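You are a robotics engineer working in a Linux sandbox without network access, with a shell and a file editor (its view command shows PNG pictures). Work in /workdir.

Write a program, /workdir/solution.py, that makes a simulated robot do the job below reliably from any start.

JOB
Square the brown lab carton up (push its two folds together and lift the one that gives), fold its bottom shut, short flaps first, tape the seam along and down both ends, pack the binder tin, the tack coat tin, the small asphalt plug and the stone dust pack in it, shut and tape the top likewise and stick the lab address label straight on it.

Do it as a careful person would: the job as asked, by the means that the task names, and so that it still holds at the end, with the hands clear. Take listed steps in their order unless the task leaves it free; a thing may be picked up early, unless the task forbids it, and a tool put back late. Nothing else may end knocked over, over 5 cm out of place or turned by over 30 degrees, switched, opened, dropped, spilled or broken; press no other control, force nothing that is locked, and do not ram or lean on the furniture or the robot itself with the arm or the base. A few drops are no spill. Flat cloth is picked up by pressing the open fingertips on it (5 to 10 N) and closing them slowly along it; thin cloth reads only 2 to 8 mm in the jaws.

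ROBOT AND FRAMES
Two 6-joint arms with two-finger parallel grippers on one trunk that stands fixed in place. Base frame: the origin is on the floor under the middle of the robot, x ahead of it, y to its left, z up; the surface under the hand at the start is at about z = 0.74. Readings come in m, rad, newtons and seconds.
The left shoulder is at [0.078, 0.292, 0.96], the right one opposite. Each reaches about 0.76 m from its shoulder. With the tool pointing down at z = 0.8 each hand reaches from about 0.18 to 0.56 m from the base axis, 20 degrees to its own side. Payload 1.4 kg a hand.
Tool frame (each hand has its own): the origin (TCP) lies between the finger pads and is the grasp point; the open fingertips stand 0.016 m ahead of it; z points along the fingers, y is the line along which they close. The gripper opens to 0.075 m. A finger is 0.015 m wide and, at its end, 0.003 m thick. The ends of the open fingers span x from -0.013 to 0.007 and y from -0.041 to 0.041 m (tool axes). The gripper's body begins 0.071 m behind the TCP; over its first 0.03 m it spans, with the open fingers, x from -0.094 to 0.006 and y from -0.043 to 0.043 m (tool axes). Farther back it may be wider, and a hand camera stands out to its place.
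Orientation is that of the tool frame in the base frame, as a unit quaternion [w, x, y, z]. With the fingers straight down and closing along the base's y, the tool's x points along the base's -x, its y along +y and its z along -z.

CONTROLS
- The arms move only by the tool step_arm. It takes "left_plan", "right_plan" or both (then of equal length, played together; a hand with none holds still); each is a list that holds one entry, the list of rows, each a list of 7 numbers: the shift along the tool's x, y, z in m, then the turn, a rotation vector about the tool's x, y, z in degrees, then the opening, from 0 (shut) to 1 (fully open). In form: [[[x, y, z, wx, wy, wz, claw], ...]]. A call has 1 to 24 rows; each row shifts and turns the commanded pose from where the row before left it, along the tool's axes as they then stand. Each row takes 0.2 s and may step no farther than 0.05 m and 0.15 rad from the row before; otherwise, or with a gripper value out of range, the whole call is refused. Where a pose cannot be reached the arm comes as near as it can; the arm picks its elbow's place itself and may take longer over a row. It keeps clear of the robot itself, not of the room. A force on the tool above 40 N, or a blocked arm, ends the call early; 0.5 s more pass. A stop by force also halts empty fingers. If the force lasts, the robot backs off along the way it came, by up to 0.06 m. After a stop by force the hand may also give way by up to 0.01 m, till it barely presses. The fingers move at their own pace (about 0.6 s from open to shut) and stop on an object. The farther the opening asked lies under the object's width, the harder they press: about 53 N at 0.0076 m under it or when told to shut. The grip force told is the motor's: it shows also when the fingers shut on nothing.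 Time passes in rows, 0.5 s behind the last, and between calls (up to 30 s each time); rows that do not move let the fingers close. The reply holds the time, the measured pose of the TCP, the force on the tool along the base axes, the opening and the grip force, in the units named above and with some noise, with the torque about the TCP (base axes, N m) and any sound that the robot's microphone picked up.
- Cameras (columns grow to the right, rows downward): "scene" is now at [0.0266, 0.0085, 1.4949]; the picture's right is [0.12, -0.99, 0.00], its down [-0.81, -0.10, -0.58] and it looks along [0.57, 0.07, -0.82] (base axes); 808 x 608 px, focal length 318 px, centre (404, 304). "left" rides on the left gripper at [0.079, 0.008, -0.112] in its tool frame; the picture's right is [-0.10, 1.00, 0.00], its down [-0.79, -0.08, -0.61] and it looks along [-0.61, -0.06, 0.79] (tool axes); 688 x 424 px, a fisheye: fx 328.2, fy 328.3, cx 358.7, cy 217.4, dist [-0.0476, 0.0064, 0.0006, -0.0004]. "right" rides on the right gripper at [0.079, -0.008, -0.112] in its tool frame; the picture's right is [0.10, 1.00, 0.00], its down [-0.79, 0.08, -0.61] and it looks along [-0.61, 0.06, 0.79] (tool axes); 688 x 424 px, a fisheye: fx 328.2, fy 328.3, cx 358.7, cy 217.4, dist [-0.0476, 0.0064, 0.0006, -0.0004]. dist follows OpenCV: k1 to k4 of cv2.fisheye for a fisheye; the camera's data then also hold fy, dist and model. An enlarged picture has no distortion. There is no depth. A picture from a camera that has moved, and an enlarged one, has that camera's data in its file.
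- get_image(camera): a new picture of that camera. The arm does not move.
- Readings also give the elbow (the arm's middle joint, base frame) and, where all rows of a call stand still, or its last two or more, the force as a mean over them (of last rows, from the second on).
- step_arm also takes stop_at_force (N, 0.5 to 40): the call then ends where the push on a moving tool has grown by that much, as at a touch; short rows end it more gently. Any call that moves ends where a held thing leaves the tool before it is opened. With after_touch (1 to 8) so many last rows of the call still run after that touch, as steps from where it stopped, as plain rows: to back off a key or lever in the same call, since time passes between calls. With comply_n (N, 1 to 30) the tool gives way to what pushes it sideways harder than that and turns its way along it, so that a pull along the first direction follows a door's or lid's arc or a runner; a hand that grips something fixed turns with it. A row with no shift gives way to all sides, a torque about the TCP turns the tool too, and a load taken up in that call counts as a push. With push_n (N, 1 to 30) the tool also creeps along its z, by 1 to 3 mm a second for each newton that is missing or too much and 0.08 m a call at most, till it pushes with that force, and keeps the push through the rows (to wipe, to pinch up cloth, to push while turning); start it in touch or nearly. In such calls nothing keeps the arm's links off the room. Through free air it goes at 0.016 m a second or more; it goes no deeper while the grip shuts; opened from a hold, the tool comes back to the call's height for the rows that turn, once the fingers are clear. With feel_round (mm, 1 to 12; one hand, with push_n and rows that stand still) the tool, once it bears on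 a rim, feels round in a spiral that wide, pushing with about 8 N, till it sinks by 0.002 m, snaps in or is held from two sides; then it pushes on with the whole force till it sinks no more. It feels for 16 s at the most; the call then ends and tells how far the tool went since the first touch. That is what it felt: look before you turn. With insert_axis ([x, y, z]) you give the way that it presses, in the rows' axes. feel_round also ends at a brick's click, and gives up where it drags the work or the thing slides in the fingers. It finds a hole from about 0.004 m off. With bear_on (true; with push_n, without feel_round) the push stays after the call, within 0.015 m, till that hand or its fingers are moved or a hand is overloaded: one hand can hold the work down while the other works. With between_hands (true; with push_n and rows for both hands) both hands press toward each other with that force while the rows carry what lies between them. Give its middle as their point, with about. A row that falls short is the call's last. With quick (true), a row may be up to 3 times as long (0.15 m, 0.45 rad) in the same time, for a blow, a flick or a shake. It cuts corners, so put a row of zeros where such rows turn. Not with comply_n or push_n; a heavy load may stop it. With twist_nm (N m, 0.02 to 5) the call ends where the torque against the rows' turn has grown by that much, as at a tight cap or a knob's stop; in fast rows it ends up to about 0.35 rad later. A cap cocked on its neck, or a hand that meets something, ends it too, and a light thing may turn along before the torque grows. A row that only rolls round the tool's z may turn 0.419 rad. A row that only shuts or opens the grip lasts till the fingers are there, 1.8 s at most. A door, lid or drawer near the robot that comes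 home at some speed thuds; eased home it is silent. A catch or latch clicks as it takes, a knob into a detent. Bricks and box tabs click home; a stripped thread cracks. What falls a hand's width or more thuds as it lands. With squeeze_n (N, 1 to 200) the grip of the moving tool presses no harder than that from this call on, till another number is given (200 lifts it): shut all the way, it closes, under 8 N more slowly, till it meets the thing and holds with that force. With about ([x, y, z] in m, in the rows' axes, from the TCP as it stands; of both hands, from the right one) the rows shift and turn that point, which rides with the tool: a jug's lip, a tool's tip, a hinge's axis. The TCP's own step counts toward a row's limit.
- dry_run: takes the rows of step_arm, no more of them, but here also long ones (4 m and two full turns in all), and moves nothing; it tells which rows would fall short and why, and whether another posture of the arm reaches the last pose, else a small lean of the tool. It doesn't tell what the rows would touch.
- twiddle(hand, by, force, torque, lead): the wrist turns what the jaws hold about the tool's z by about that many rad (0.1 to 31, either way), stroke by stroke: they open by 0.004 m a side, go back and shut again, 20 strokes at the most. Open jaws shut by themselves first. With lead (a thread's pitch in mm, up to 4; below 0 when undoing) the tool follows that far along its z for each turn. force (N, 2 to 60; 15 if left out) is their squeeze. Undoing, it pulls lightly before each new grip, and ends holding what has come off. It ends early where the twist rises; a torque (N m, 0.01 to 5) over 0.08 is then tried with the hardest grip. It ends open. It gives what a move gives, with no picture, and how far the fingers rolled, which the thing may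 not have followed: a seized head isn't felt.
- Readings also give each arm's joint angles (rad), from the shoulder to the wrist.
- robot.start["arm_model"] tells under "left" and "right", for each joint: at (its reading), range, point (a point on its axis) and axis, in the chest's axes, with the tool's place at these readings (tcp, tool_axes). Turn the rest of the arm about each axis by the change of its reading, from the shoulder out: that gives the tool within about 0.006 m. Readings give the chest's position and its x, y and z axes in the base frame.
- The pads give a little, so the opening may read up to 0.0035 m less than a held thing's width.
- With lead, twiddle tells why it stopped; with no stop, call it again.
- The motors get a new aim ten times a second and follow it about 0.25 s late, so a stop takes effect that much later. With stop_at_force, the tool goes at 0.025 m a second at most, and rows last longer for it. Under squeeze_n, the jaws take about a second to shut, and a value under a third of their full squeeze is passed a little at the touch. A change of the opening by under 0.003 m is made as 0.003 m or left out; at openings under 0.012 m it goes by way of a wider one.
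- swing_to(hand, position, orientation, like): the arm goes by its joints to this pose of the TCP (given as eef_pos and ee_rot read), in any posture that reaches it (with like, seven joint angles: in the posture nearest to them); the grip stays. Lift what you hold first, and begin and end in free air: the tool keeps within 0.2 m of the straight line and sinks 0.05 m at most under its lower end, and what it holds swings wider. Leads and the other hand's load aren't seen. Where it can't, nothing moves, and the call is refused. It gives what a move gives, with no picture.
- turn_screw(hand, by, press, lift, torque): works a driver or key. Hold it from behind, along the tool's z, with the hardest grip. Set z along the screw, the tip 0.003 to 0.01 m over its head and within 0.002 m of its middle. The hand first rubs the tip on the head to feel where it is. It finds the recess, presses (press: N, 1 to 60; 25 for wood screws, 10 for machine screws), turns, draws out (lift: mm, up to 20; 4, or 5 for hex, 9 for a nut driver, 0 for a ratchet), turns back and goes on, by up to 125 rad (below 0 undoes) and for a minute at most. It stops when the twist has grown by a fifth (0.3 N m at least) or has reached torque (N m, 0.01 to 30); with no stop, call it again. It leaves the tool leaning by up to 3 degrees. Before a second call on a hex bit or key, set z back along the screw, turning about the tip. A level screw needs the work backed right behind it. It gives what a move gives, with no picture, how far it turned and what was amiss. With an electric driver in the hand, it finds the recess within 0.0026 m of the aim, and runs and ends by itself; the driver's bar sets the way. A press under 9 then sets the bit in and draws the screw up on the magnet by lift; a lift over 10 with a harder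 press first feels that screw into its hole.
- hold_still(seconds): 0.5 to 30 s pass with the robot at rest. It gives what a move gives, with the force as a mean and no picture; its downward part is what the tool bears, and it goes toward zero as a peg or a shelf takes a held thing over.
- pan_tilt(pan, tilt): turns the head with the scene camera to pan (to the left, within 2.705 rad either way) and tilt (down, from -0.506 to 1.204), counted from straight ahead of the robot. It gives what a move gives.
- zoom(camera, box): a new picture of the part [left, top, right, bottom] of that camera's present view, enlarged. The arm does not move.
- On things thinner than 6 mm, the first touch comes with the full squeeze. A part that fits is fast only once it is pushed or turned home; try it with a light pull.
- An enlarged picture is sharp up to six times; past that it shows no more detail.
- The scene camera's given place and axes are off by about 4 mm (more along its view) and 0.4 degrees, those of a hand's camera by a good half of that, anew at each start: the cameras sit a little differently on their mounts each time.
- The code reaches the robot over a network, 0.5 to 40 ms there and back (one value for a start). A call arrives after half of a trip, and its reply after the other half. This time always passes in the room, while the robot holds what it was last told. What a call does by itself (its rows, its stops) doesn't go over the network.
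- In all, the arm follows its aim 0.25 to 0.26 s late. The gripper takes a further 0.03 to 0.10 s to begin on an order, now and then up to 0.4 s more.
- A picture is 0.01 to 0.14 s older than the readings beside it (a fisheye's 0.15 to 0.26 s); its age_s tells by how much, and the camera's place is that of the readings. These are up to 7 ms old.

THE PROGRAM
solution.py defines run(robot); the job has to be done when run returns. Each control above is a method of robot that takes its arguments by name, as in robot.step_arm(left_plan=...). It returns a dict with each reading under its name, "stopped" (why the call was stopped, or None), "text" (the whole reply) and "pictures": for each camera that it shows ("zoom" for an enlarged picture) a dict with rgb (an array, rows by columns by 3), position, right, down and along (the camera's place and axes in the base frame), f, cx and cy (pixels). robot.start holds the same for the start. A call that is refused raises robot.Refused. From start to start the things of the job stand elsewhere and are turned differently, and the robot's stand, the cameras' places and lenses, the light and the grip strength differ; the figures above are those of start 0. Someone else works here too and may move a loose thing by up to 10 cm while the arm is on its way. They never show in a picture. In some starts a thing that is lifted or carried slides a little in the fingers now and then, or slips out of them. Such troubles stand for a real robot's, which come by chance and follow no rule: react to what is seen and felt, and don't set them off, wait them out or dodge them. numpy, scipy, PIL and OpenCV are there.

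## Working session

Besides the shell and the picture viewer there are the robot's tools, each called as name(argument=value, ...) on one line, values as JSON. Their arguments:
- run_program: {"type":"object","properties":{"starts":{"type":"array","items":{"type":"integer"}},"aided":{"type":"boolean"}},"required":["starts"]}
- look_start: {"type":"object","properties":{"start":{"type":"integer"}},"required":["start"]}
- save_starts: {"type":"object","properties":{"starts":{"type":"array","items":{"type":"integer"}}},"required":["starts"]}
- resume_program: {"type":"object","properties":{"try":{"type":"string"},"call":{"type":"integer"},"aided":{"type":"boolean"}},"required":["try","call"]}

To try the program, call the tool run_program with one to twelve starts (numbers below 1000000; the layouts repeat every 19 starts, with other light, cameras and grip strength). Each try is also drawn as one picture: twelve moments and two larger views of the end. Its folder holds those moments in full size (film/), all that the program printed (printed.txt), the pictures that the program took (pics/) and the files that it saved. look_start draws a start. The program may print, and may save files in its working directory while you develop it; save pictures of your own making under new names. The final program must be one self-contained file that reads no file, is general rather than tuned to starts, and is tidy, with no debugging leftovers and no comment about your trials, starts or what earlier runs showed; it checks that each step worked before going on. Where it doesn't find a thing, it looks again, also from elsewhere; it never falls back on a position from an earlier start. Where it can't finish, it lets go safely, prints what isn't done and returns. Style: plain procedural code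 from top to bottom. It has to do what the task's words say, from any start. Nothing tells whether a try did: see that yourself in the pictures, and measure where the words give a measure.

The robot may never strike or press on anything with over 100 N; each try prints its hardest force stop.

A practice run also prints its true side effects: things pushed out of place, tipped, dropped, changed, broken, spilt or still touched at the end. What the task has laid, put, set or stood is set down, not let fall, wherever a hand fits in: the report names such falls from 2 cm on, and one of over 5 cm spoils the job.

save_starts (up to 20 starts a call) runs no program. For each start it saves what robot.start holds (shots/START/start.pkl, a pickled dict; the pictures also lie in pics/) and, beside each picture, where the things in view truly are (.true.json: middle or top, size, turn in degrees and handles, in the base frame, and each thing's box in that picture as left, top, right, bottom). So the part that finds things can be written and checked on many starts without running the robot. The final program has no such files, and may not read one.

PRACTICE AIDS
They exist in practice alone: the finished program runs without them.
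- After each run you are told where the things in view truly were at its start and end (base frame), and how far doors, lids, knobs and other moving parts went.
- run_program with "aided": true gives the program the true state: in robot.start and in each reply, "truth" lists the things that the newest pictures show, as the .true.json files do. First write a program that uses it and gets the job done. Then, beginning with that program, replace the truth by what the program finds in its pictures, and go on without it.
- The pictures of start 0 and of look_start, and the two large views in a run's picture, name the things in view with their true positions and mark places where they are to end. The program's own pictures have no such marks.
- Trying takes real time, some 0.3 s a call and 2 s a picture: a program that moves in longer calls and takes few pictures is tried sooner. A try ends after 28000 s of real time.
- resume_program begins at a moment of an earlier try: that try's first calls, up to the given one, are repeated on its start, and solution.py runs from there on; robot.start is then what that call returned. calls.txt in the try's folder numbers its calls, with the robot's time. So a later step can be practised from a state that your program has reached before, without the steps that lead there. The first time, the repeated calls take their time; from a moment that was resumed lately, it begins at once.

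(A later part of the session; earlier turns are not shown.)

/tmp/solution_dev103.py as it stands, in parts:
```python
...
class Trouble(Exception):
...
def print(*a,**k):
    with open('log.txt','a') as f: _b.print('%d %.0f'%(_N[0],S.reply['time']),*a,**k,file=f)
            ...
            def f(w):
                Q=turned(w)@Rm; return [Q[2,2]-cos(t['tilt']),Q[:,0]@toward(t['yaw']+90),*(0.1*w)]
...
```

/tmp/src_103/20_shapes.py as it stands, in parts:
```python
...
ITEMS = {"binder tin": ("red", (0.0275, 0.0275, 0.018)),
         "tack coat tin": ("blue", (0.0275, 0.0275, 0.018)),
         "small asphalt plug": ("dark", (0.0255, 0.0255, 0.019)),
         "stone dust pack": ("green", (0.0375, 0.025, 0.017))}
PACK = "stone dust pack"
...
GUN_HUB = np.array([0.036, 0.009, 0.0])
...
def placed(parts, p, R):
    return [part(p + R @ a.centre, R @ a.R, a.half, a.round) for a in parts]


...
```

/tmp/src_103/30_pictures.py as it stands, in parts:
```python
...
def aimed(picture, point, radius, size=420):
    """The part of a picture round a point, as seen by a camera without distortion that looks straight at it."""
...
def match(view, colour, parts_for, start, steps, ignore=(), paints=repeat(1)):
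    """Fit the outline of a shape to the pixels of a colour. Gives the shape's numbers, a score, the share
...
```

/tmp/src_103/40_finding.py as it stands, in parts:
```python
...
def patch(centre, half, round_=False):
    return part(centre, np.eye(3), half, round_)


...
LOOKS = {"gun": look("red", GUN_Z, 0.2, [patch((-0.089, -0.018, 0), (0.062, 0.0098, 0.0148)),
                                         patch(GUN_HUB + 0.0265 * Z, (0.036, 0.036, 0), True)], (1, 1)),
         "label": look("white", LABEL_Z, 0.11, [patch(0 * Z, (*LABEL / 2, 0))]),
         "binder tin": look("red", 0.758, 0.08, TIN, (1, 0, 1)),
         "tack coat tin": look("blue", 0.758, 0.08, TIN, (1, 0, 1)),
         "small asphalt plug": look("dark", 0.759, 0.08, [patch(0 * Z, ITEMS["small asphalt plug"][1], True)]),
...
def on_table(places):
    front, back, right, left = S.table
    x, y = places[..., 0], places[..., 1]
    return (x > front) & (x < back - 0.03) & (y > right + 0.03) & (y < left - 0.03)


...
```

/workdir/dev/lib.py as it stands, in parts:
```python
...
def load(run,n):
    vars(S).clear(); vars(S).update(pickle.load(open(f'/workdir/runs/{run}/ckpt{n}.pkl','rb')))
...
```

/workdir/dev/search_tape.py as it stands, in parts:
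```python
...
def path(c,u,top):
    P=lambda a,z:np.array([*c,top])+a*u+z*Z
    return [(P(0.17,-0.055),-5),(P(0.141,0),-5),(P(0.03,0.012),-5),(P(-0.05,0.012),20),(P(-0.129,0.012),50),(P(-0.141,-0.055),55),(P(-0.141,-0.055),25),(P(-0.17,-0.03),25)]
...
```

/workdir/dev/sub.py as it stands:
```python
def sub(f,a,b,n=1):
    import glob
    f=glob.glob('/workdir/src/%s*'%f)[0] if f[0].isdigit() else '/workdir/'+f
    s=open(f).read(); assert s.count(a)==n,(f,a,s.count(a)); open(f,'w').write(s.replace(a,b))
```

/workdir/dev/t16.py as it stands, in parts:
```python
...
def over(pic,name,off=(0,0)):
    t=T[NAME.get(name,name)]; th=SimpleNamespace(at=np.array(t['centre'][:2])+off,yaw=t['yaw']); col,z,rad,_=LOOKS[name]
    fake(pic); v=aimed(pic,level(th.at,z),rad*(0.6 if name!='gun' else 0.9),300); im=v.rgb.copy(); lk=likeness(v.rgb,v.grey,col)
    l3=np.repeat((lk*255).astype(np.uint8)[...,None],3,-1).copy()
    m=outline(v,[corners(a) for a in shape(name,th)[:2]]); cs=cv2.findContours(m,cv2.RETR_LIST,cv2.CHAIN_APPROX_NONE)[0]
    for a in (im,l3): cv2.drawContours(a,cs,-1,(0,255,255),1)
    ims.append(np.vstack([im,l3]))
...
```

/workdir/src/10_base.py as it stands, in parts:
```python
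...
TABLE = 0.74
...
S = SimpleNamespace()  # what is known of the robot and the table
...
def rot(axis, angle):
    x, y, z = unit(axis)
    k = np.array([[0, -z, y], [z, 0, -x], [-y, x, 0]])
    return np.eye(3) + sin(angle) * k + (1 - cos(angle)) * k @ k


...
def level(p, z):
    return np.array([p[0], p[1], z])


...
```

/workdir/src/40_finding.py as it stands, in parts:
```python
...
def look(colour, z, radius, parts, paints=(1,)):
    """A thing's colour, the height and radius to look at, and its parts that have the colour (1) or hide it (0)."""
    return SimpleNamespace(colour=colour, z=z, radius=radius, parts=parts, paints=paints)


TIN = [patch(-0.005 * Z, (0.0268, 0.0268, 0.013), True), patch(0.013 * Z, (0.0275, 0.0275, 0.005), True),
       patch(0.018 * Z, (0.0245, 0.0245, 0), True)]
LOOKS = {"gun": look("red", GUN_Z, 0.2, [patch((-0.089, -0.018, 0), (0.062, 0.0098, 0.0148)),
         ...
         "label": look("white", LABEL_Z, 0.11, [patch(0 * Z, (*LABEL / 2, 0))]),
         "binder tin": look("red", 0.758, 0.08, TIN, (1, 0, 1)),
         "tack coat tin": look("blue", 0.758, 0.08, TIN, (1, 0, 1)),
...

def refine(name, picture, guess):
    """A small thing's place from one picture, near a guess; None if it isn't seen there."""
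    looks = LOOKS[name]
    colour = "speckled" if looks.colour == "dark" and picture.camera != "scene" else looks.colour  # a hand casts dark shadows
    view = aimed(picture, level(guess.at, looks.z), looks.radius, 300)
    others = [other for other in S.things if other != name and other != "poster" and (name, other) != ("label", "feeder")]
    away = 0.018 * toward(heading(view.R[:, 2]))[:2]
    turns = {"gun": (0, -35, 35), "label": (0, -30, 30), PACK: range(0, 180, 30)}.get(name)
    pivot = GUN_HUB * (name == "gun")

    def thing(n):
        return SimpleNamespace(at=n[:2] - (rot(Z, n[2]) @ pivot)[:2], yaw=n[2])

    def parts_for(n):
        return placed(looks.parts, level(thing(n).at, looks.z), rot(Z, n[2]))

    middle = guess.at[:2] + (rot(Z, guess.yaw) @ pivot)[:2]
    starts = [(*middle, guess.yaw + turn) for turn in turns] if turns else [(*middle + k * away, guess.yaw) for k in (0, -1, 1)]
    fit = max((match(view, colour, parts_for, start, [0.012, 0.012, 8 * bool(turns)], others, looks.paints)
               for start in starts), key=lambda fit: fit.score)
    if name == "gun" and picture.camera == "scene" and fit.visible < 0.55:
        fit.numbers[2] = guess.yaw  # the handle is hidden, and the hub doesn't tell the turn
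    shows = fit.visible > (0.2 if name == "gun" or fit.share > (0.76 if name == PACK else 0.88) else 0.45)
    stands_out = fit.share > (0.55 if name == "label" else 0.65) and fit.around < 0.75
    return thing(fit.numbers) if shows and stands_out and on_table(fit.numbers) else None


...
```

run_program(starts=[237,230,231], aided=true)

```text
start 237: the program ran to its end; ended at 379 s after 323 calls; force stops 0; side effects: none; picture: runs/108_start237/film.png
truly, at the start (base frame, m): binder tin middle [0.692, 0.063, 0.758], turned -178.0 degrees; brown lab carton inside top [0.415, 0.135, 0.828], turned -90.0 degrees; tack coat tin middle [0.658, -0.103, 0.758], turned 163.0 degrees; small asphalt plug middle [0.718, -0.337, 0.759], turned -10.0 degrees; stone dust pack middle [0.635, 0.306, 0.757], turned -151.0 degrees; lab address label middle [0.455, 0.38, 0.815], turned -90.0 degrees; brown lab carton left bottom flap middle [0.37, 0.175, 0.749], turned to 0.0 degrees (shut 90.0, open 0.0); brown lab carton front bottom flap middle [0.366, 0.135, 0.742], turned to 0.0 degrees (shut 90.0, open 0.0); brown lab carton left wall middle [0.46, 0.175, 0.749], turned to 2.0 degrees (shut 90.0, open 0.0); label feeder middle [0.481, 0.38, 0.777], turned -90.0 degrees; red tape gun middle [0.466, -0.271, 0.769], turned 10.0 degrees; brown lab carton left top flap middle [0.55, 0.175, 0.749], turned to 0.0 degrees (shut 90.0, open 0.0); brown lab carton front top flap middle [0.554, 0.135, 0.742], turned to 0.0 degrees (shut 90.0, open 0.0); brown lab carton back bottom flap middle [0.366, -0.035, 0.752], turned to 0.0 degrees (shut 90.0, open 0.0); brown lab carton back wall middle [0.46, -0.035, 0.752], turned to 178.0 degrees (shut 90.0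, open 0.0); brown lab carton right bottom flap middle [0.37, -0.075, 0.745], turned to -0.0 degrees (shut 90.0, open 0.0)
truly, at the end (base frame, m): brown lab carton middle [0.46, 0.135, 0.742], turned -90.0 degrees; binder tin middle [0.378, 0.569, 0.768], turned 11.0 degrees; brown lab carton inside top [0.415, 0.135, 0.828], turned -90.0 degrees; tack coat tin middle [0.658, -0.103, 0.758], turned 163.0 degrees; small asphalt plug middle [0.508, -0.369, 0.765], turned -130.0 degrees; stone dust pack middle [0.635, 0.306, 0.757], turned -151.0 degrees; lab address label middle [0.455, 0.38, 0.815], turned -90.0 degrees; label feeder middle [0.481, 0.38, 0.777], turned -90.0 degrees
truly, parts that move: brown lab carton left bottom flap turns from 90 (shut) to 0 (open) degrees: 0 at the start, 0 to 0 on the way, 0 at the end; brown lab carton front bottom flap turns from 90 (shut) to 0 (open) degrees: 0 at the start, 0 to 0 on the way, 0 at the end; brown lab carton left wall turns from 90 (shut) to 0 (open) degrees: 2 at the start, 2 to 2 on the way, 2 at the end; brown lab carton left top flap turns from 90 (shut) to 0 (open) degrees: 0 at the start, 0 to 0 on the way, 0 at the end; brown lab carton front top flap turns from 90 (shut) to 0 (open) degrees: 0 at the start, 0 to 0 on the way, 0 at the end; brown lab carton back bottom flap turns from 90 (shut) to 0 (open) degrees: 0 at the start, 0 to 0 on the way, 0 at the end; brown lab carton back wall turns from 90 (shut) to 0 (open) degrees: 178 at the start, 178 to 178 on the way, 178 at the end; brown lab carton right bottom flap turns from 90 (shut) to 0 (open) degrees: -0 at the start, -0 to -0 on the way, -0 at the end
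FAILED move_it 1

start 230: the program ran to its end; ended at 452 s after 348 calls; force stops 0; side effects: none; picture: runs/108_start230/film.png
truly, at the start (base frame, m): binder tin middle [0.487, 0.138, 0.758], turned 17.0 degrees; brown lab carton inside top [0.265, 0.185, 0.828], turned -90.0 degrees; tack coat tin middle [0.569, -0.209, 0.758], turned -170.0 degrees; small asphalt plug middle [0.502, 0.033, 0.759], turned -97.0 degrees; stone dust pack middle [0.525, 0.234, 0.757], turned -141.0 degrees; lab address label middle [0.305, 0.43, 0.815], turned -90.0 degrees; label feeder middle [0.331, 0.43, 0.777], turned -90.0 degrees; brown lab carton left top flap middle [0.4, 0.225, 0.749], turned to 0.0 degrees (shut 90.0, open 0.0); brown lab carton left wall middle [0.31, 0.225, 0.749], turned to 2.0 degrees (shut 90.0, open 0.0); brown lab carton front top flap middle [0.404, 0.185, 0.742], turned to 0.0 degrees (shut 90.0, open 0.0); brown lab carton left bottom flap middle [0.22, 0.225, 0.749], turned to 0.0 degrees (shut 90.0, open 0.0); red tape gun middle [0.316, -0.221, 0.769], turned 10.0 degrees; brown lab carton front bottom flap middle [0.216, 0.185, 0.742], turned to 0.0 degrees (shut 90.0, open 0.0); brown lab carton back wall middle [0.31, 0.015, 0.752], turned to 178.0 degrees (shut 90.0, open 0.0); brown lab carton back top flap middle [0.404, 0.015, 0.752], turned to 0.0 degrees (shut 90.0, open 0.0); brown lab carton back bottom flap middle [0.216, 0.015, 0.752], turned to 0.0 degrees (shut 90.0, open 0.0)
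truly, at the end (base frame, m): brown lab carton middle [0.31, 0.185, 0.742], turned -90.0 degrees; binder tin middle [0.249, 0.615, 0.768], turned 151.0 degrees; brown lab carton inside top [0.265, 0.185, 0.828], turned -90.0 degrees; tack coat tin middle [0.569, -0.209, 0.758], turned -170.0 degrees; small asphalt plug middle [0.507, 0.412, 0.766], turned -77.0 degrees; stone dust pack middle [0.525, 0.234, 0.757], turned -141.0 degrees; lab address label middle [0.305, 0.43, 0.815], turned -90.0 degrees; label feeder middle [0.331, 0.43, 0.777], turned -90.0 degrees; brown lab carton left bottom flap middle [0.22, 0.225, 0.749], turned to 0.0 degrees (shut 90.0, open 0.0); brown lab carton left wall middle [0.31, 0.225, 0.749], turned to 2.0 degrees (shut 90.0, open 0.0); red tape gun middle [0.316, -0.221, 0.769], turned 10.0 degrees
truly, parts that move: brown lab carton left top flap turns from 90 (shut) to 0 (open) degrees: 0 at the start, 0 to 0 on the way, 0 at the end; brown lab carton left wall turns from 90 (shut) to 0 (open) degrees: 2 at the start, 2 to 2 on the way, 2 at the end; brown lab carton front top flap turns from 90 (shut) to 0 (open) degrees: 0 at the start, 0 to 0 on the way, 0 at the end; brown lab carton left bottom flap turns from 90 (shut) to 0 (open) degrees: 0 at the start, 0 to 0 on the way, 0 at the end; brown lab carton front bottom flap turns from 90 (shut) to 0 (open) degrees: 0 at the start, 0 to 0 on the way, 0 at the end; brown lab carton back wall turns from 90 (shut) to 0 (open) degrees: 178 at the start, 178 to 178 on the way, 178 at the end; brown lab carton back top flap turns from 90 (shut) to 0 (open) degrees: 0 at the start, 0 to 0 on the way, 0 at the end; brown lab carton back bottom flap turns from 90 (shut) to 0 (open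) degrees: 0 at the start, 0 to 0 on the way, 0 at the end
FAILED move_it 1

start 231: the program ran to its end; ended at 298 s after 258 calls; force stops 0; side effects: none; picture: runs/108_start231/film.png
truly, at the start (base frame, m): brown lab carton middle [0.315, 0.061, 0.742], turned -87.0 degrees; binder tin middle [0.54, 0.124, 0.758], turned 32.0 degrees; brown lab carton inside top [0.27, 0.059, 0.828], turned -87.0 degrees; tack coat tin middle [0.613, -0.465, 0.758], turned 55.0 degrees; small asphalt plug middle [0.649, -0.342, 0.759], turned 49.0 degrees; stone dust pack middle [0.528, 0.357, 0.757], turned -125.0 degrees; lab address label middle [0.306, 0.287, 0.815], turned -82.0 degrees; label feeder middle [0.331, 0.291, 0.777], turned -82.0 degrees; brown lab carton left wall middle [0.313, 0.101, 0.749], turned to 2.0 degrees (shut 90.0, open 0.0); brown lab carton left top flap middle [0.403, 0.106, 0.749], turned to 0.0 degrees (shut 90.0, open 0.0); brown lab carton front top flap middle [0.409, 0.066, 0.742], turned to 0.0 degrees (shut 90.0, open 0.0); brown lab carton left bottom flap middle [0.223, 0.097, 0.749], turned to 0.0 degrees (shut 90.0, open 0.0); red tape gun middle [0.322, -0.344, 0.769], turned 6.0 degrees; brown lab carton front bottom flap middle [0.221, 0.056, 0.742], turned to 0.0 degrees (shut 90.0, open 0.0); brown lab carton back wall middle [0.324, -0.108, 0.752], turned to 178.0 degrees (shut 90.0, open 0.0); brown lab carton back top flap middle [0.417, -0.104, 0.752], turned to 0.0 degrees (shut 90.0, open 0.0)
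truly, at the end (base frame, m): binder tin middle [0.338, 0.457, 0.768], turned 120.0 degrees; brown lab carton inside top [0.27, 0.059, 0.828], turned -87.0 degrees; tack coat tin middle [0.613, -0.465, 0.758], turned 55.0 degrees; small asphalt plug middle [0.497, -0.297, 0.766], turned 89.0 degrees; stone dust pack middle [0.528, 0.357, 0.757], turned -125.0 degrees; lab address label middle [0.306, 0.287, 0.815], turned -82.0 degrees; red tape gun middle [0.322, -0.344, 0.769], turned 6.0 degrees; label feeder middle [0.331, 0.291, 0.777], turned -82.0 degrees
truly, parts that move: brown lab carton left wall turns from 90 (shut) to 0 (open) degrees: 2 at the start, 2 to 2 on the way, 2 at the end; brown lab carton left top flap turns from 90 (shut) to 0 (open) degrees: 0 at the start, 0 to 0 on the way, 0 at the end; brown lab carton front top flap turns from 90 (shut) to 0 (open) degrees: 0 at the start, 0 to 0 on the way, 0 at the end; brown lab carton left bottom flap turns from 90 (shut) to 0 (open) degrees: 0 at the start, 0 to 0 on the way, 0 at the end; brown lab carton front bottom flap turns from 90 (shut) to 0 (open) degrees: 0 at the start, 0 to 0 on the way, 0 at the end; brown lab carton back wall turns from 90 (shut) to 0 (open) degrees: 178 at the start, 178 to 178 on the way, 178 at the end; brown lab carton back top flap turns from 90 (shut) to 0 (open) degrees: 0 at the start, 0 to 0 on the way, 0 at the end; brown lab carton right top flap turns from 90 (shut) to 0 (open) degrees: -0 at the start, -0 to -0 on the way, -0 at the end
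FAILED move_it 1
```

```bash
cd /workdir; for s in 237 230 231; do echo "#### $s"; sed -n '/step 53/,$p' runs/108_start$s/log.txt | grep -v "== step" | sed "s/'size'.*'yaw'/'yaw'/; s/| None.*//" | cut -c1-200 | head -60; done
```

```text
#### 237
76 62   seen scene small asphalt plug err [-1.6  2.6]  share 0.89 vis 1.00
79 69   seen right small asphalt plug err [-6.9  0.1]  share 0.94 vis 1.00
87 80 tipping small asphalt plug right [ 0.363 -0.475]
96 98   now {'name': 'small asphalt plug', 'centre': [0.392, -0.473, 0.765], 'yaw': -119.0, 'tilt': 90, 'foot_top_z': [0.73, 0.8], 'n': 96}
98 98   seen scene small asphalt plug err [ 5.7 -0.7]  share 0.93 vis 1.00
99 98   seen scene small asphalt plug err [ 6.2 -0.7]  share 0.93 vis 1.00
99 98   now {'name': 'small asphalt plug', 'centre': [0.392, -0.473, 0.765], 'yaw': -119.0, 'tilt': 90, 'foot_top_z': [0.73, 0.8], 'n': 99}
99 98   choose put the small asphalt plug down (0.50 -0.37 -11) 12
102 102   seen right small asphalt plug err [ 5.6 -3.8]  share 0.96 vis 1.00
118 125   now {'name': 'small asphalt plug', 'centre': [0.508, -0.369, 0.765], 'yaw': -130.0, 'tilt': 90, 'foot_top_z': [0.73, 0.8], 'n': 118}
120 125   seen scene binder tin err [-0.7 -0.7]  share 0.93 vis 1.00
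123 133   seen left binder tin err [-1.8  2.7]  share 0.88 vis 1.00
129 143 tipping binder tin left [0.366 0.557]
138 162   now {'name': 'binder tin', 'centre': [0.378, 0.569, 0.768], 'yaw': 11.0, 'tilt': 90, 'foot_top_z': [0.732, 0.803], 'n': 138}
140 162   seen scene binder tin None share 0.43 vis 1.00
141 162   seen scene binder tin None share 0.43 vis 1.00
142 162   seen scene binder tin None share 0.43 vis 1.00
145 168   seen left binder tin None share 0.59 vis 1.00
148 170   seen left binder tin err [-1.5 13.3]  share 0.67 vis 0.72
148 170   now {'name': 'binder tin', 'centre': [0.378, 0.569, 0.768], 'yaw': 11.0, 'tilt': 90, 'foot_top_z': [0.732, 0.803], 'n': 148}
148 170   choose put the binder tin down (0.30 0.41 42) 12
151 174   seen left binder tin None share 0.62 vis 1.00
151 174 move_it: the binder tin is no longer where it was
155 178   seen scene binder tin None share 0.43 vis 1.00
156 178   seen scene binder tin None share 0.43 vis 1.00
157 178   seen scene binder tin None share 0.43 vis 1.00
160 183   seen left binder tin err [  7.1 -10.4]  share 0.71 vis 1.00
160 183   now {'name': 'binder tin', 'centre': [0.378, 0.569, 0.768], 'yaw': 11.0, 'tilt': 90, 'foot_top_z': [0.732, 0.803], 'n': 160}
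160 183   choose put the binder tin down (0.30 0.41 45) 12
163 187   seen left binder tin None share 0.61 vis 1.00
163 187 move_it: the binder tin is no longer where it was
167 190   seen scene binder tin None share 0.43 vis 1.00
168 190   seen scene binder tin None share 0.43 vis 1.00
169 190   seen scene binder tin None share 0.43 vis 1.00
172 196   seen left binder tin None share 0.63 vis 1.00
175 198   seen left binder tin None share 0.63 vis 1.00
178 201   seen left binder tin None share 0.59 vis 1.00
181 204   seen left binder tin err [-30.6 106.7]  share 0.75 vis 0.48
187 216   seen right binder tin None share 0.50 vis 0.00
190 220   seen right binder tin None share 0.50 vis 0.00
193 223   seen right binder tin None share 0.50 vis 0.00
193 223 move_it: the binder tin was not found
197 227   seen scene binder tin None share 0.43 vis 1.00
198 227   seen scene binder tin None share 0.43 vis 1.00
199 227   seen scene binder tin None share 0.43 vis 1.00
202 232   seen left binder tin None share 0.62 vis 1.00
205 234   seen left binder tin None share 0.60 vis 0.99
208 238   seen left binder tin None share 0.49 vis 1.00
211 243   seen left binder tin None share 0.50 vis 0.00
216 252   seen right binder tin None share 0.50 vis 0.00
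219 257   seen right binder tin None share 0.50 vis 0.00
222 261   seen right binder tin None share 0.50 vis 0.00
222 261 move_it: the binder tin was not found
226 264   seen scene binder tin None share 0.43 vis 1.00
227 264   seen scene binder tin None share 0.43 vis 1.00
228 264   seen scene binder tin None share 0.43 vis 1.00
231 270   seen left binder tin None share 0.57 vis 1.00
234 272   seen left binder tin None share 0.56 vis 1.00
237 275   seen left binder tin None share 0.50 vis 0.00
240 280   seen left binder tin None share 0.50 vis 0.00
#### 230
74 67   seen scene small asphalt plug err [-1.5  0.1]  share 0.87 vis 1.00
77 75   seen left small asphalt plug err [-3.1  3.3]  share 0.98 vis 1.00
86 87 tipping small asphalt plug left [0.261 0.587]
95 106   now {'name': 'small asphalt plug', 'centre': [0.284, 0.598, 0.766], 'yaw': -34.0, 'tilt': 90, 'foot_top_z': [0.73, 0.801], 'n': 95}
97 106   seen scene small asphalt plug err [2.8 1.8]  share 0.87 vis 1.00
98 106   seen scene small asphalt plug err [2.5 1.5]  share 0.88 vis 1.00
98 106   now {'name': 'small asphalt plug', 'centre': [0.284, 0.598, 0.766], 'yaw': -34.0, 'tilt': 90, 'foot_top_z': [0.73, 0.801], 'n': 98}
98 106   choose put the small asphalt plug down (0.50 0.41 -40) 9
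101 110   seen left small asphalt plug err [0.8 3.5]  share 0.96 vis 1.00
121 137   now {'name': 'small asphalt plug', 'centre': [0.507, 0.412, 0.766], 'yaw': -77.0, 'tilt': 90, 'foot_top_z': [0.732, 0.8], 'n': 121}
123 137   seen scene binder tin err [ 0.1 -0.5]  share 0.91 vis 1.00
126 143   seen left binder tin err [1.5 0.2]  share 0.92 vis 1.00
134 154 tipping binder tin left [0.235 0.603]
143 173   now {'name': 'binder tin', 'centre': [0.249, 0.615, 0.768], 'yaw': 151.0, 'tilt': 90, 'foot_top_z': [0.73, 0.806], 'n': 143}
145 173   seen scene binder tin None share 0.70 vis 0.12
146 173   seen scene binder tin None share 0.39 vis 1.00
147 173   seen scene binder tin None share 0.70 vis 0.12
150 178   seen left binder tin None share 0.60 vis 1.00
153 181   seen left binder tin None share 0.50 vis 0.00
156 186   seen left binder tin None share 0.50 vis 0.00
159 191   seen left binder tin None share 0.50 vis 0.00
164 203   seen right binder tin None share 0.50 vis 0.00
167 207   seen right binder tin None share 0.50 vis 0.00
171 215   seen right binder tin None share 0.50 vis 0.00
171 215 move_it: the binder tin was not found
175 219   seen scene binder tin None share 0.69 vis 0.13
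176 219   seen scene binder tin None share 0.39 vis 1.00
177 219   seen scene binder tin None share 0.69 vis 0.13
180 224   seen left binder tin None share 0.65 vis 1.00
183 228   seen left binder tin None share 0.64 vis 1.00
186 231   seen left binder tin None share 0.50 vis 0.00
189 235   seen left binder tin None share 0.50 vis 0.00
194 246   seen right binder tin None share 0.50 vis 0.00
197 250   seen right binder tin None share 0.04 vis 0.24
200 253   seen right binder tin None share 0.50 vis 0.00
200 253 move_it: the binder tin was not found
204 257   seen scene binder tin None share 0.69 vis 0.13
205 257   seen scene binder tin None share 0.40 vis 1.00
206 257   seen scene binder tin None share 0.69 vis 0.13
209 264   seen left binder tin None share 0.59 vis 1.00
213 275   seen left binder tin None share 0.62 vis 1.00
216 277   seen left binder tin None share 0.63 vis 0.80
219 281   seen left binder tin None share 0.50 vis 0.00
225 293   seen right binder tin None share 0.50 vis 0.00
228 297   seen right binder tin None share 0.50 vis 0.00
231 300   seen right binder tin None share 0.00 vis 0.26
231 300 move_it: the binder tin was not found
235 304   seen scene binder tin None share 0.69 vis 0.13
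236 304   seen scene binder tin None share 0.40 vis 1.00
237 304   seen scene binder tin None share 0.68 vis 0.13
240 312   seen left binder tin None share 0.57 vis 1.00
244 321   seen left binder tin None share 0.62 vis 0.73
247 325   seen left binder tin None share 0.53 vis 1.00
250 330   seen left binder tin None share 0.50 vis 0.00
255 339   seen right binder tin None share 0.38 vis 0.00
258 344   seen right binder tin None share 0.50 vis 0.00
261 347   seen right binder tin None share 0.50 vis 0.00
261 347 move_it: the binder tin was not found
265 350   seen scene binder tin None share 0.68 vis 0.13
266 350   seen scene binder tin None share 0.40 vis 1.00
#### 231
74 65   seen scene small asphalt plug err [-1.9  2.5]  share 0.88 vis 1.00
77 72   seen right small asphalt plug err [-9.4  1.8]  share 0.94 vis 1.00
86 84 tipping small asphalt plug right [ 0.232 -0.546]
95 102   now {'name': 'small asphalt plug', 'centre': [0.239, -0.561, 0.766], 'yaw': 34.0, 'tilt': 90, 'foot_top_z': [0.731, 0.8], 'n': 95}
97 102   seen scene small asphalt plug err [ 5.1 -1. ]  share 0.97 vis 1.00
98 102   seen scene small asphalt plug err [ 5.  -0.6]  share 0.97 vis 1.00
98 102   now {'name': 'small asphalt plug', 'centre': [0.239, -0.561, 0.766], 'yaw': 34.0, 'tilt': 90, 'foot_top_z': [0.731, 0.8], 'n': 98}
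98 102   choose put the small asphalt plug down (0.50 -0.31 54) 9
101 106   seen right small asphalt plug err [ 6.2 -3.4]  share 0.97 vis 1.00
117 131   now {'name': 'small asphalt plug', 'centre': [0.497, -0.297, 0.766], 'yaw': 89.0, 'tilt': 90, 'foot_top_z': [0.73, 0.801], 'n': 117}
119 131   seen scene small asphalt plug err [1.7 2. ]  share 0.92 vis 1.00
120 131   seen scene binder tin err [ 0.3 -1.6]  share 0.91 vis 1.00
123 137   seen left binder tin err [-1.  -0.2]  share 0.91 vis 1.00
129 147 tipping binder tin left [0.32 0.45]
138 166   now {'name': 'binder tin', 'centre': [0.338, 0.457, 0.768], 'yaw': 120.0, 'tilt': 90, 'foot_top_z': [0.73, 0.805], 'n': 138}
140 166   seen scene binder tin None share 0.44 vis 1.00
141 166   seen scene binder tin None share 0.44 vis 1.00
142 166   seen scene binder tin None share 0.44 vis 1.00
145 171   seen left binder tin None share 0.61 vis 1.00
148 173   seen left binder tin err [-4.7 -3.4]  share 0.65 vis 1.00
148 173   now {'name': 'binder tin', 'centre': [0.338, 0.457, 0.768], 'yaw': 120.0, 'tilt': 90, 'foot_top_z': [0.73, 0.805], 'n': 148}
148 173   choose put the binder tin down (0.50 0.23 -39) 12
151 178   seen left binder tin None share 0.58 vis 1.00
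151 178 move_it: the binder tin is no longer where it was
155 181   seen scene binder tin None share 0.44 vis 1.00
156 181   seen scene binder tin None share 0.44 vis 1.00
157 181   seen scene binder tin None share 0.44 vis 1.00
160 186   seen left binder tin None share 0.57 vis 1.00
163 189   seen left binder tin err [ -4.6 -21.4]  share 0.67 vis 0.81
163 189   now {'name': 'binder tin', 'centre': [0.338, 0.457, 0.768], 'yaw': 120.0, 'tilt': 90, 'foot_top_z': [0.73, 0.805], 'n': 163}
163 189   choose put the binder tin down (0.50 0.23 -36) 12
166 192   seen left binder tin None share 0.57 vis 1.00
166 192 move_it: the binder tin is no longer where it was
170 195   seen scene binder tin None share 0.44 vis 1.00
171 195   seen scene binder tin None share 0.44 vis 1.00
172 195   seen scene binder tin None share 0.44 vis 1.00
175 202   seen left binder tin err [-2.3 -2.3]  share 0.65 vis 1.00
175 202   now {'name': 'binder tin', 'centre': [0.338, 0.457, 0.768], 'yaw': 120.0, 'tilt': 90, 'foot_top_z': [0.73, 0.805], 'n': 175}
175 202   choose put the binder tin down (0.55 0.23 22) 9
178 207   seen left binder tin None share 0.59 vis 1.00
178 207 move_it: the binder tin is no longer where it was
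182 210   seen scene binder tin None share 0.44 vis 1.00
183 210   seen scene binder tin None share 0.44 vis 1.00
184 210   seen scene binder tin None share 0.44 vis 1.00
187 217   seen left binder tin None share 0.64 vis 1.00
190 221   seen left binder tin err [ -7.2 -13.9]  share 0.76 vis 0.65
190 221   now {'name': 'binder tin', 'centre': [0.338, 0.457, 0.768], 'yaw': 120.0, 'tilt': 90, 'foot_top_z': [0.73, 0.805], 'n': 190}
190 221   choose put the binder tin down (0.55 0.23 24) 9
193 225   seen left binder tin None share 0.58 vis 1.00
193 225 move_it: the binder tin is no longer where it was
197 228   seen scene binder tin None share 0.44 vis 1.00
198 228   seen scene binder tin None share 0.44 vis 1.00
199 228   seen scene binder tin None share 0.44 vis 1.00
202 232   seen left binder tin None share 0.57 vis 1.00
205 236   seen left binder tin None share 0.59 vis 1.00
208 240   seen left binder tin err [-3.9  0.7]  share 0.64 vis 1.00
208 240   now {'name': 'binder tin', 'centre': [0.338, 0.457, 0.768], 'yaw': 120.0, 'tilt': 90, 'foot_top_z': [0.73, 0.805], 'n': 208}
208 240   choose put the binder tin down (0.55 0.23 -98) 9
211 243   seen left binder tin None share 0.61 vis 1.00
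211 243 move_it: the binder tin is no longer where it was
```

```bash
cd /workdir; cat src/30_pictures.py; ls runs/108_start237 | head -50 | tr '\n' ' '; ls runs/108_start237/pics | sed -n '150,190p' | tr '\n' ' '
```

```text
# ---------------------------------------------------------------- pictures

def project(picture, points):
    x, y, z = np.moveaxis((points - picture.position) @ picture.R, -1, 0)
    if picture.dist is None:
        scale = 1 / np.maximum(z, 1e-3)
    else:
        radius = np.hypot(x, y) + 1e-12
        angle = np.arctan2(radius, z)
        scale = angle * np.polyval([*picture.dist[::-1], 1], angle ** 2) / radius
    return np.stack([x * scale, y * scale], -1) * picture.f + picture.middle


def rays(picture, pixels):
    """Lines of sight of a picture without distortion."""
    flat = (np.asarray(pixels, float) - picture.middle) / picture.f
    return np.concatenate([flat, np.ones_like(flat[..., :1])], -1) @ picture.R.T


def meet(picture, sight, point, normal):
    """Where lines of sight meet a plane."""
    return picture.position + sight * ((point - picture.position) @ normal / (sight @ normal))[..., None]


def sample(picture, image, points):
    pixels = project(picture, points).astype(np.float32)
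    return cv2.remap(image, pixels[..., 0], pixels[..., 1], cv2.INTER_LINEAR)


def developed(reply, key, camera):
    """A picture of a reply, with the camera's place as the robot tells it."""
    data = reply["pictures"][key]
    R = Rotation.from_matrix(np.column_stack([data["right"], data["down"], data["along"]])).as_matrix()
    picture = SimpleNamespace(camera=camera, rgb=np.asarray(data["rgb"]), f=data["f"], dist=data.get("dist"),
                              middle=np.array([data["cx"], data["cy"]]) - 0.5, told=(np.array(data["position"]), R))
    if camera != "scene":
        p, held = read_pose(S.reply, camera)
        picture.q = inverse(camera, (p, held))
        picture.mount = held.T @ (picture.told[0] - p), held.T @ R
    return corrected(picture, S.error)


def corrected(picture, errors):
    """The picture with its camera where it truly was."""
    error = errors[picture.camera]
    if picture.camera == "scene":
        return changed(picture, position=picture.told[0] + error[:3], R=turned(error[3:]) @ picture.told[1])
    p, R = true_pose(picture.camera, picture.q, error)
    return changed(picture, position=p + R @ (picture.mount[0] + error[9:12]),
                   R=R @ turned(error[12:]) @ picture.mount[1])


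def photo(camera):
    return developed(ask("get_image", camera=camera), camera, camera)


def close_up(point, radius):
    """An enlarged picture of the scene camera round a point."""
    wide = S.overview
    height, width = wide.rgb.shape[:2]
    half = np.clip(radius * wide.f / ((point - wide.position) @ wide.R[:, 2]), height / 12, height / 2 - 1)
    half = np.array([half * width / height, half])
    middle = np.clip(project(wide, point), half, [width, height] - half)
    return developed(ask("zoom", camera="scene", box=[float(a) for a in (*(middle - half), *(middle + half))]),
                     "zoom", "scene")


def aimed(picture, point, radius, size=420):
    """The part of a picture round a point, as seen by a camera without distortion that looks straight at it."""
    along = unit(point - picture.position)
    view = changed(picture, R=axes(unit(cross(picture.R[:, 1], along)), along), dist=None,
                   f=size / 2 * max(np.linalg.norm(point - picture.position) / radius, 0.7),
                   middle=np.full(2, size / 2 - 0.5))
    points = view.position + rays(view, np.moveaxis(np.indices((size, size))[::-1], 0, -1))
    view.rgb = sample(picture, picture.rgb, points)
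    view.grey = table_colour(picture)
    return view


def table_colour(picture):
    """The colour of the bare table in this picture, against which all other colours are judged."""
    grid = np.stack(np.meshgrid(np.arange(0.28, 0.75, 0.005), np.arange(-0.6, 0.6, 0.005), [TABLE]), -1)[:, :, 0]
    pixels = sample(picture, picture.rgb, grid).reshape(-1, 3).astype(float)
    pixels = pixels[(pixels.min(1) > 0.72 * pixels.max(1)) & (pixels.mean(1) > 85) & (pixels.mean(1) < 200)]
    if len(pixels) > 150:
        S.grey[picture.camera] = np.median(pixels, 0)
    return S.grey[picture.camera]


def ramp(values, low, high):
    return np.clip((values - low) / (high - low), 0, 1)


def likeness(rgb, grey, colour):
    """For each pixel, from 0 to 1, how well it fits a named colour."""
    logs = np.log(cv2.GaussianBlur(rgb.astype(np.float32), (0, 0), 1.0) + 4) - np.log(np.float32(grey) + 4)
    red, yellow, light = logs[..., 0] - logs[..., 1], logs[..., 1] - logs[..., 2], logs.mean(-1)
    warm, plain = red + yellow, ramp(np.abs(red) + np.abs(yellow), 0.4, 0.2)
    if colour == "card":
        return ramp(warm, 0.1, 0.4) * ramp(yellow - 0.4 * red, -0.05, 0.05) * ramp(light, -2.2, -1.8)
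    if colour == "bare card":
        return ramp(warm, 0.1, 0.4) * ramp(warm, 0.9, 0.7) * ramp(light, -1.6, -1.2)
    if colour == "gun":
        return ramp(warm, 0.4, 0.8)
    if colour == "red":
        return ramp(red - yellow, 0.15, 0.5)
    if colour == "orange":
        return ramp(yellow, 0.4, 0.55) * ramp(red, 0.25, 0.35)
    if colour == "blue":
        return ramp(-warm, 0.2, 0.6) * ramp(-yellow, 0.05, 0.2)
    if colour == "green":
        return ramp(yellow - red, 0.15, 0.55) * ramp(-red, 0.05, 0.25)
    if colour == "dark":
        return ramp(light, -0.3, -0.6) * ramp(np.abs(warm), 0.7, 0.4)
    if colour == "speckled":
        grain = cv2.GaussianBlur(np.abs(light - cv2.GaussianBlur(light, (0, 0), 3)), (0, 0), 2.5)
        return ramp(grain, 0.02, 0.05) * ramp(light, 0, -0.3)
    if colour == "paper":
        return ramp(warm, 0.35, 0.2)
    if colour == "white":
        return ramp(light, 0.05, 0.25) * plain
    return ramp(light, -0.5, -0.3) * ramp(np.abs(red) + np.abs(yellow), 0.16, 0.1)


def outline(picture, clouds, paints=repeat(1)):
    """The mask of the pixels that convex clouds of points cover; a paint of 0 rubs out what lies behind."""
    mask = np.zeros(picture.rgb.shape[:2], np.uint8)
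    for cloud, paint in zip(clouds, paints):
        cloud = cloud[(cloud - picture.position) @ picture.R[:, 2] > 0.01]
        if len(cloud) > 2:
            pixels = np.clip(project(picture, cloud), -4000, 4000) * 16
            cv2.fillConvexPoly(mask, cv2.convexHull(pixels.astype(np.int32)), paint, shift=4)
    return mask


def hidden(picture, names=()):
    """The mask of the pixels that the robot, the named things or the picture's border take up."""
    clouds = [np.array([[x, y, 0.86] for x in np.linspace(-0.1, 0.152, 8) for y in np.linspace(-0.4, 0.4, 9)])]
    for hand in SIDE:
        p, R = pose(hand)
        blocks = hand_blocks(width(hand))
        own = picture.camera == hand
        clouds += [p + block @ R.T for block in (blocks[:3] if own else blocks)]
        if S.held[hand] and S.held[hand].name in names:
            clouds.append(p + S.held[hand].skin @ R.T)
        if not own:
            joints = chain(hand, inverse(hand, (p, R)))[1]
            clouds += [np.vstack([joints[k] + 0.04 * BOX_CORNERS, joints[k + 1] + 0.035 * BOX_CORNERS]) for k in (1, 2, 3)]
    clouds += [corners(a) for name in names if name in S.things for a in shape(name, S.things[name])]
    mask = outline(picture, clouds) | (picture.rgb.max(-1) == 0)
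    return cv2.dilate(mask, np.ones((7, 7), np.uint8))


def match(view, colour, parts_for, start, steps, ignore=(), paints=repeat(1)):
    """Fit the outline of a shape to the pixels of a colour. Gives the shape's numbers, a score, the share
    of it that is visible, and the shares of its visible part and of a band round it that have the colour."""
    seen = 1 - hidden(view, ignore)
    gain = (2 * likeness(view.rgb, view.grey, colour) - 1) * seen

    def mask(numbers):
        return outline(view, [corners(a) for a in parts_for(numbers)], paints)

    def score(numbers):
        return cv2.sumElems(cv2.copyTo(gain, mask(numbers)))[0]

    best, steps = np.array(start, float), np.diag(steps)
    steps = steps[steps.any(1)]
    top = score(best)
    for scale in (1, 0.5, 0.25, 0.12, 0.06, 0.03):
        for _ in range(12):
            before = top
            for step in np.vstack([steps, -steps]) * scale:
                value = score(best + step)
                if value > top:
                    best, top = best + step, value
            if top == before:
                break
    inside = mask(best)
    band = (cv2.dilate(inside, np.ones((31, 31), np.uint8)) - inside) & seen
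    share, around = (0.5 + 0.5 * gain[region > 0].sum() / max(int(region.sum()), 1) for region in (inside & seen, band))
    return SimpleNamespace(numbers=best, score=top, visible=(inside & seen).sum() / max(int(inside.sum()), 1), share=share, around=around)


calib.pkl calls.txt ckpt0.pkl ckpt1.pkl ckpt2.pkl ckpt53.pkl ckpt54.pkl ckpt55.pkl ckpt56.pkl film film.png log.txt pics printed.txt rec.pkl solution.py spot102.pkl spot123.pkl spot145.pkl spot148.pkl spot151.pkl spot160.pkl spot163.pkl spot172.pkl spot175.pkl spot178.pkl spot181.pkl spot187.pkl spot190.pkl spot193.pkl spot202.pkl spot205.pkl spot208.pkl spot211.pkl spot216.pkl spot219.pkl spot222.pkl spot231.pkl spot234.pkl spot237.pkl spot240.pkl spot245.pkl spot248.pkl spot251.pkl spot260.pkl spot263.pkl spot272.pkl spot275.pkl spot278.pkl spot281.pkl 196_left.png 199_left.json 199_left.png 203_left.json 203_left.png 206_left.json 206_left.png 213_right.json 213_right.png 216_right.json 216_right.png 220_right.json 220_right.png 223_scene.json 223_scene.png 224_zoom.json 224_zoom.png 225_zoom.json 225_zoom.png 226_zoom.json 226_zoom.png 229_left.json 229_left.png 232_left.json 232_left.png 235_left.json 235_left.png 239_left.json 239_left.png 244_right.json 244_right.png 248_right.json 248_right.png 251_right.json 251_right.png 254_scene.json 254_scene.png 255_zoom.json 255_zoom.png 256_zoom.json 256_zoom.png 
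```

```bash
cd /workdir; cat > /tmp/v.py <<'EOF'
exec(open('/workdir/dev/lib.py').read())
ims=[]
for run,ns in (('108_start237',(102,145,151)),('108_start230',(101,150,180)),('108_start231',(101,148,151))):
    for n in ns:
        name,pic,guess,st,reply,t=pickle.load(open(f'runs/{run}/spot{n}.pkl','rb'))
        vars(S).clear(); vars(S).update(st); S.reply=reply; pic.rgb=cv2.imdecode(pic.rgb,1)
        ims.append(aimed(pic,np.array(t['centre']),0.07,240).rgb[...,::-1])
cv2.imwrite('/tmp/s.png',np.vstack([np.hstack(ims[:5]),np.hstack(ims[5:]+[ims[0]*0])]))
EOF
python3 /tmp/v.py
```

```text
(no output)
```

View /tmp/s.png

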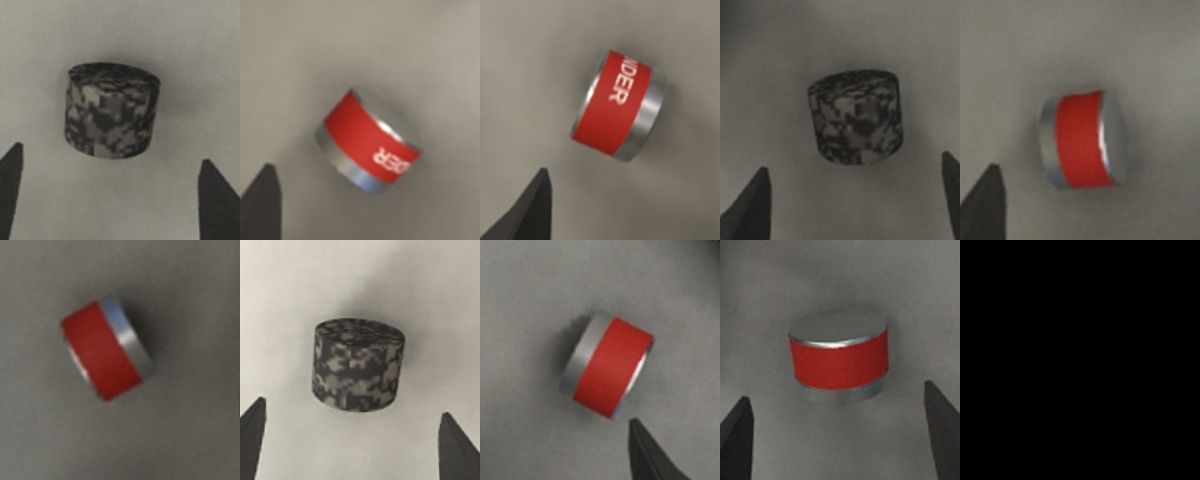

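```bash
cd /workdir; cat > /tmp/e4.py <<'EOF'
import sys; sys.path.insert(0,'/workdir/dev')
from sub import sub
sub('40','''TIN = [patch(-0.005 * Z, (0.0268, 0.0268, 0.013), True), patch(0.013 * Z, (0.0275, 0.0275, 0.005), True),
       patch(0.018 * Z, (0.0245, 0.0245, 0), True)]''','''TIN = [patch(-0.018 * Z, (0.0268, 0.0268, 0), True), patch(-0.005 * Z, (0.0268, 0.0268, 0.013), True),
       patch(0.013 * Z, (0.0275, 0.0275, 0.005), True), patch(0.018 * Z, (0.0245, 0.0245, 0), True)]''')
sub('40','TIN, (1, 0, 1))','TIN, (0, 1, 0, 1))',2)
sub('40','''and its parts that have the colour (1) or hide it (0)."""''','''and from the bottom up its parts that have the
    colour (1) or hide it (0)."""''')
sub('40','''def refine(name, picture, guess):
    """A small thing's place from one picture, near a guess; None if it isn't seen there."""
    looks = LOOKS[name]''','''def tilt_of(thing):
    """0 as it should stand, 90 on its side and 180 upside down; the turn is about the line of its yaw."""
    return getattr(thing, "tilt", 0)


def fit_thing(name, picture, guess, tilt):
    """A small thing's place near a guess, and the fit's score; None if it isn't seen there."""
    looks = LOOKS[name]''')
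sub('40','''    turns = {"gun": (0, -35, 35), "label": (0, -30, 30), PACK: range(0, 180, 30)}.get(name)
    pivot = GUN_HUB * (name == "gun")

    def thing(n):
        return SimpleNamespace(at=n[:2] - (rot(Z, n[2]) @ pivot)[:2], yaw=n[2])

    def parts_for(n):
        return placed(looks.parts, level(thing(n).at, looks.z), rot(Z, n[2]))

    middle = guess.at[:2] + (rot(Z, guess.yaw) @ pivot)[:2]
    starts = [(*middle, guess.yaw + turn) for turn in turns] if turns else [(*middle + k * away, guess.yaw) for k in (0, -1, 1)]
    fit = max((match(view, colour, parts_for, start, [0.012, 0.012, 8 * bool(turns)], others, looks.paints)
               for start in starts), key=lambda fit: fit.score)
''','''    turns = {"gun": (0, -35, 35), "label": (0, -30, 30), PACK: range(0, 180, 30)}.get(name)
    turns, z = (range(0, 360, 30), TABLE + ITEMS[name][1][1]) if tilt == 90 else (turns, looks.z)
    pivot = GUN_HUB * (name == "gun")

    def thing(n):
        return SimpleNamespace(at=n[:2] - (rot(Z, n[2]) @ pivot)[:2], yaw=n[2], tilt=tilt)

    def fitted(start):
        order = -1 if tilt and (rot(Z, start[2]) @ rot(X, tilt))[:, 2] @ view.R[:, 2] > 0 else 1
        return match(view, colour, lambda n: placed(looks.parts[::order], level(thing(n).at, z), rot(Z, n[2]) @ rot(X, tilt)),
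                     start, [0.012, 0.012, 8 * bool(turns)], others, looks.paints[::order])

    middle = guess.at[:2] + (rot(Z, guess.yaw) @ pivot)[:2]
    starts = [(*middle, guess.yaw + turn) for turn in turns] if turns else [(*middle + k * away, guess.yaw) for k in (0, -1, 1)]
    fit = max(map(fitted, starts), key=lambda fit: fit.score)
''')
sub('40','''    return thing(fit.numbers) if shows and stands_out and on_table(fit.numbers) else None
''','''    plain = not tilt or fit.visible > 0.7 and fit.share > 0.75
    return (thing(fit.numbers), fit.score) if shows and stands_out and plain and on_table(fit.numbers) else None


def refine(name, picture, guess):
    """A small thing's place from one picture, or None. After a mishap it may have tipped over."""
    tilts = (0, 90, 180) if name in ITEMS and S.failures else [tilt_of(guess)]
    fits = [fit for tilt in tilts if (fit := fit_thing(name, picture, guess, tilt))]
    return max(fits, key=lambda fit: fit[1] * (1.15 if fit[0].tilt == tilt_of(guess) else 1), default=[None])[0]
''')
EOF
python3 /tmp/e4.py
cat > /tmp/v.py <<'EOF'
exec(open('/workdir/dev/lib.py').read())
import time,json
from PIL import Image
def show(tag,name,pic,guess,t):
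    S.failures=1; out=[]
    for tilt in (0,90,180):
        t0=time.time(); f=fit_thing(name,pic,guess,tilt)
        out.append('%d: %s'%(tilt,'-' if not f else '%5.0f %s y%.0f'%(f[1],((f[0].at-t['centre'][:2])*1000).round(),f[0].yaw%360)))
    print(tag,name[:6],'true tilt',t['tilt'],'yaw',t['yaw']%360,'|',' | '.join(out))
for run,ns in (('108_start237',(79,102,123,145,151)),('108_start230',(77,101,126,150,180)),('108_start231',(77,101,123,148,151)),('107_start237',(79,126,148,168))):
    for n in ns:
        name,pic,guess,st,reply,t=pickle.load(open(f'runs/{run}/spot{n}.pkl','rb'))
        vars(S).clear(); vars(S).update(st); S.reply=reply; pic.rgb=cv2.imdecode(pic.rgb,1)
        show(f'{run} {n}',name,pic,guess,t)
EOF
python3 /tmp/v.py; cat runs/108_start237/pics/224_zoom.json | head -c 600; ls runs/108_start237/pics | grep zoom.png | tr '\n' ' '; grep -n zoom runs/108_start237/calls.txt | head -30 | tr '\n' ' '
```

```text
108_start237 79 small  true tilt 0 yaw 350.0 | 0:  8733 [-19.   1.] y0 | 90:  7876 [-36.  -2.] y170 | 180:  8733 [-19.   1.] y0
108_start237 102 small  true tilt 90 yaw 241.0 | 0:  8782 [-7. -3.] y0 | 90:  9303 [-10.  -1.] y63 | 180:  8782 [-7. -3.] y0
108_start237 123 binder true tilt 0 yaw 182.0 | 0:  5640 [-13.   3.] y0 | 90: - | 180: -
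108_start237 145 binder true tilt 90 yaw 11.0 | 0: - | 90:  4824 [-12.   3.] y190 | 180:  1032 [-2. 27.] y0
108_start237 151 binder true tilt 90 yaw 11.0 | 0: - | 90:  5175 [-12.   3.] y190 | 180:   844 [14. 20.] y0
108_start230 77 small  true tilt 0 yaw 263.0 | 0:  9597 [-13.   4.] y0 | 90:  9495 [-20.   8.] y51 | 180:  9597 [-13.   4.] y0
108_start230 101 small  true tilt 90 yaw 326.0 | 0:  8832 [-7.  5.] y0 | 90:  9437 [-11.   2.] y326 | 180:  8832 [-7.  5.] y0
108_start230 126 binder true tilt 0 yaw 17.0 | 0:  6034 [-8.  1.] y0 | 90: - | 180:  3031 [-21.   5.] y0
108_start230 150 binder true tilt 90 yaw 151.0 | 0: - | 90:  5144 [-11.   5.] y151 | 180:  1275 [-2. 27.] y0
108_start230 180 binder true tilt 90 yaw 151.0 | 0: - | 90:  5143 [-14.  -5.] y330 | 180:   362 [  3. -26.] y0
108_start231 77 small  true tilt 0 yaw 49.0 | 0:  8940 [-14.   1.] y0 | 90:  8913 [-27.   1.] y358 | 180:  8940 [-14.   1.] y0
108_start231 101 small  true tilt 90 yaw 34.0 | 0:  8952 [ 2. -4.] y0 | 90:  9498 [ 0. -1.] y33 | 180:  8952 [ 2. -4.] y0
108_start231 123 binder true tilt 0 yaw 32.0 | 0:  6110 [-4. -1.] y0 | 90: - | 180:  2952 [-15.   4.] y0
108_start231 148 binder true tilt 90 yaw 120.0 | 0:  2323 [-8. -4.] y0 | 90:  5368 [-4. -1.] y120 | 180:   150 [-8. 32.] y0
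108_start231 151 binder true tilt 90 yaw 120.0 | 0: - | 90:  4957 [-3. -1.] y120 | 180:  1705 [25. 11.] y0
107_start237 79 tack c true tilt 0 yaw 163.0 | 0:  6285 [-11.  -1.] y0 | 90: - | 180:  2771 [-20.  -6.] y0
107_start237 126 stone  true tilt 0 yaw 209.0 | 0:  5449 [-12.   3.] y28 | 90: - | 180: -
107_start237 148 stone  true tilt 0 yaw 278.0 | 0:  5038 [-14.   3.] y98 | 90: - | 180: -
107_start237 168 small  true tilt 0 yaw 350.0 | 0:  9626 [-16.   0.] y0 | 90:  9127 [-28.  -2.] y162 | 180:  9626 [-16.   0.] y0
{"position": [0.0211, -0.0, 1.4883], "right": [0.0, -1.0, 0.0], "down": [-0.8678, 0.0, -0.4968], "along": [0.4968, 0.0, -0.8678], "f": 2352.6, "cx": 2124.8, "cy": 147.0, "age_s": 0.025}009_zoom.png 010_zoom.png 011_zoom.png 012_zoom.png 013_zoom.png 014_zoom.png 015_zoom.png 016_zoom.png 017_zoom.png 018_zoom.png 075_zoom.png 076_zoom.png 077_zoom.png 078_zoom.png 079_zoom.png 080_zoom.png 081_zoom.png 082_zoom.png 083_zoom.png 085_zoom.png 112_zoom.png 113_zoom.png 138_zoom.png 162_zoom.png 163_zoom.png 164_zoom.png 178_zoom.png 179_zoom.png 180_zoom.png 191_zoom.png 192_zoom.png 193_zoom.png 224_zoom.png 225_zoom.png 226_zoom.png 255_zoom.png 256_zoom.png 257_zoom.png 286_zoom.png 287_zoom.png 288_zoom.png 298_zoom.png 299_zoom.png 300_zoom.png 329_zoom.png 330_zoom.png 331_zoom.png 8:8 6.7 s zoom 9:9 6.9 s zoom 10:10 7.1 s zoom 11:11 7.2 s zoom 12:12 7.4 s zoom 13:13 7.5 s zoom 14:14 7.6 s zoom 15:15 7.7 s zoom 16:16 7.9 s zoom 17:17 8.1 s zoom 66:66 61.9 s zoom 67:67 62.0 s zoom 68:68 62.2 s zoom 69:69 62.4 s zoom 70:70 62.5 s zoom 71:71 62.6 s zoom 72:72 62.7 s zoom 73:73 62.9 s zoom 74:74 63.0 s zoom 76:76 63.8 s zoom 98:98 98.5 s zoom 99:99 98.7 s zoom 120:120 126.0 s zoom 140:140 162.7 s zoom 141:141 163.0 s zoom 142:142 163.1 s zoom 155:155 177.9 s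 zoom 156:156 178.2 s zoom 157:157 178.4 s zoom 167:167 190.1 s zoom 
```

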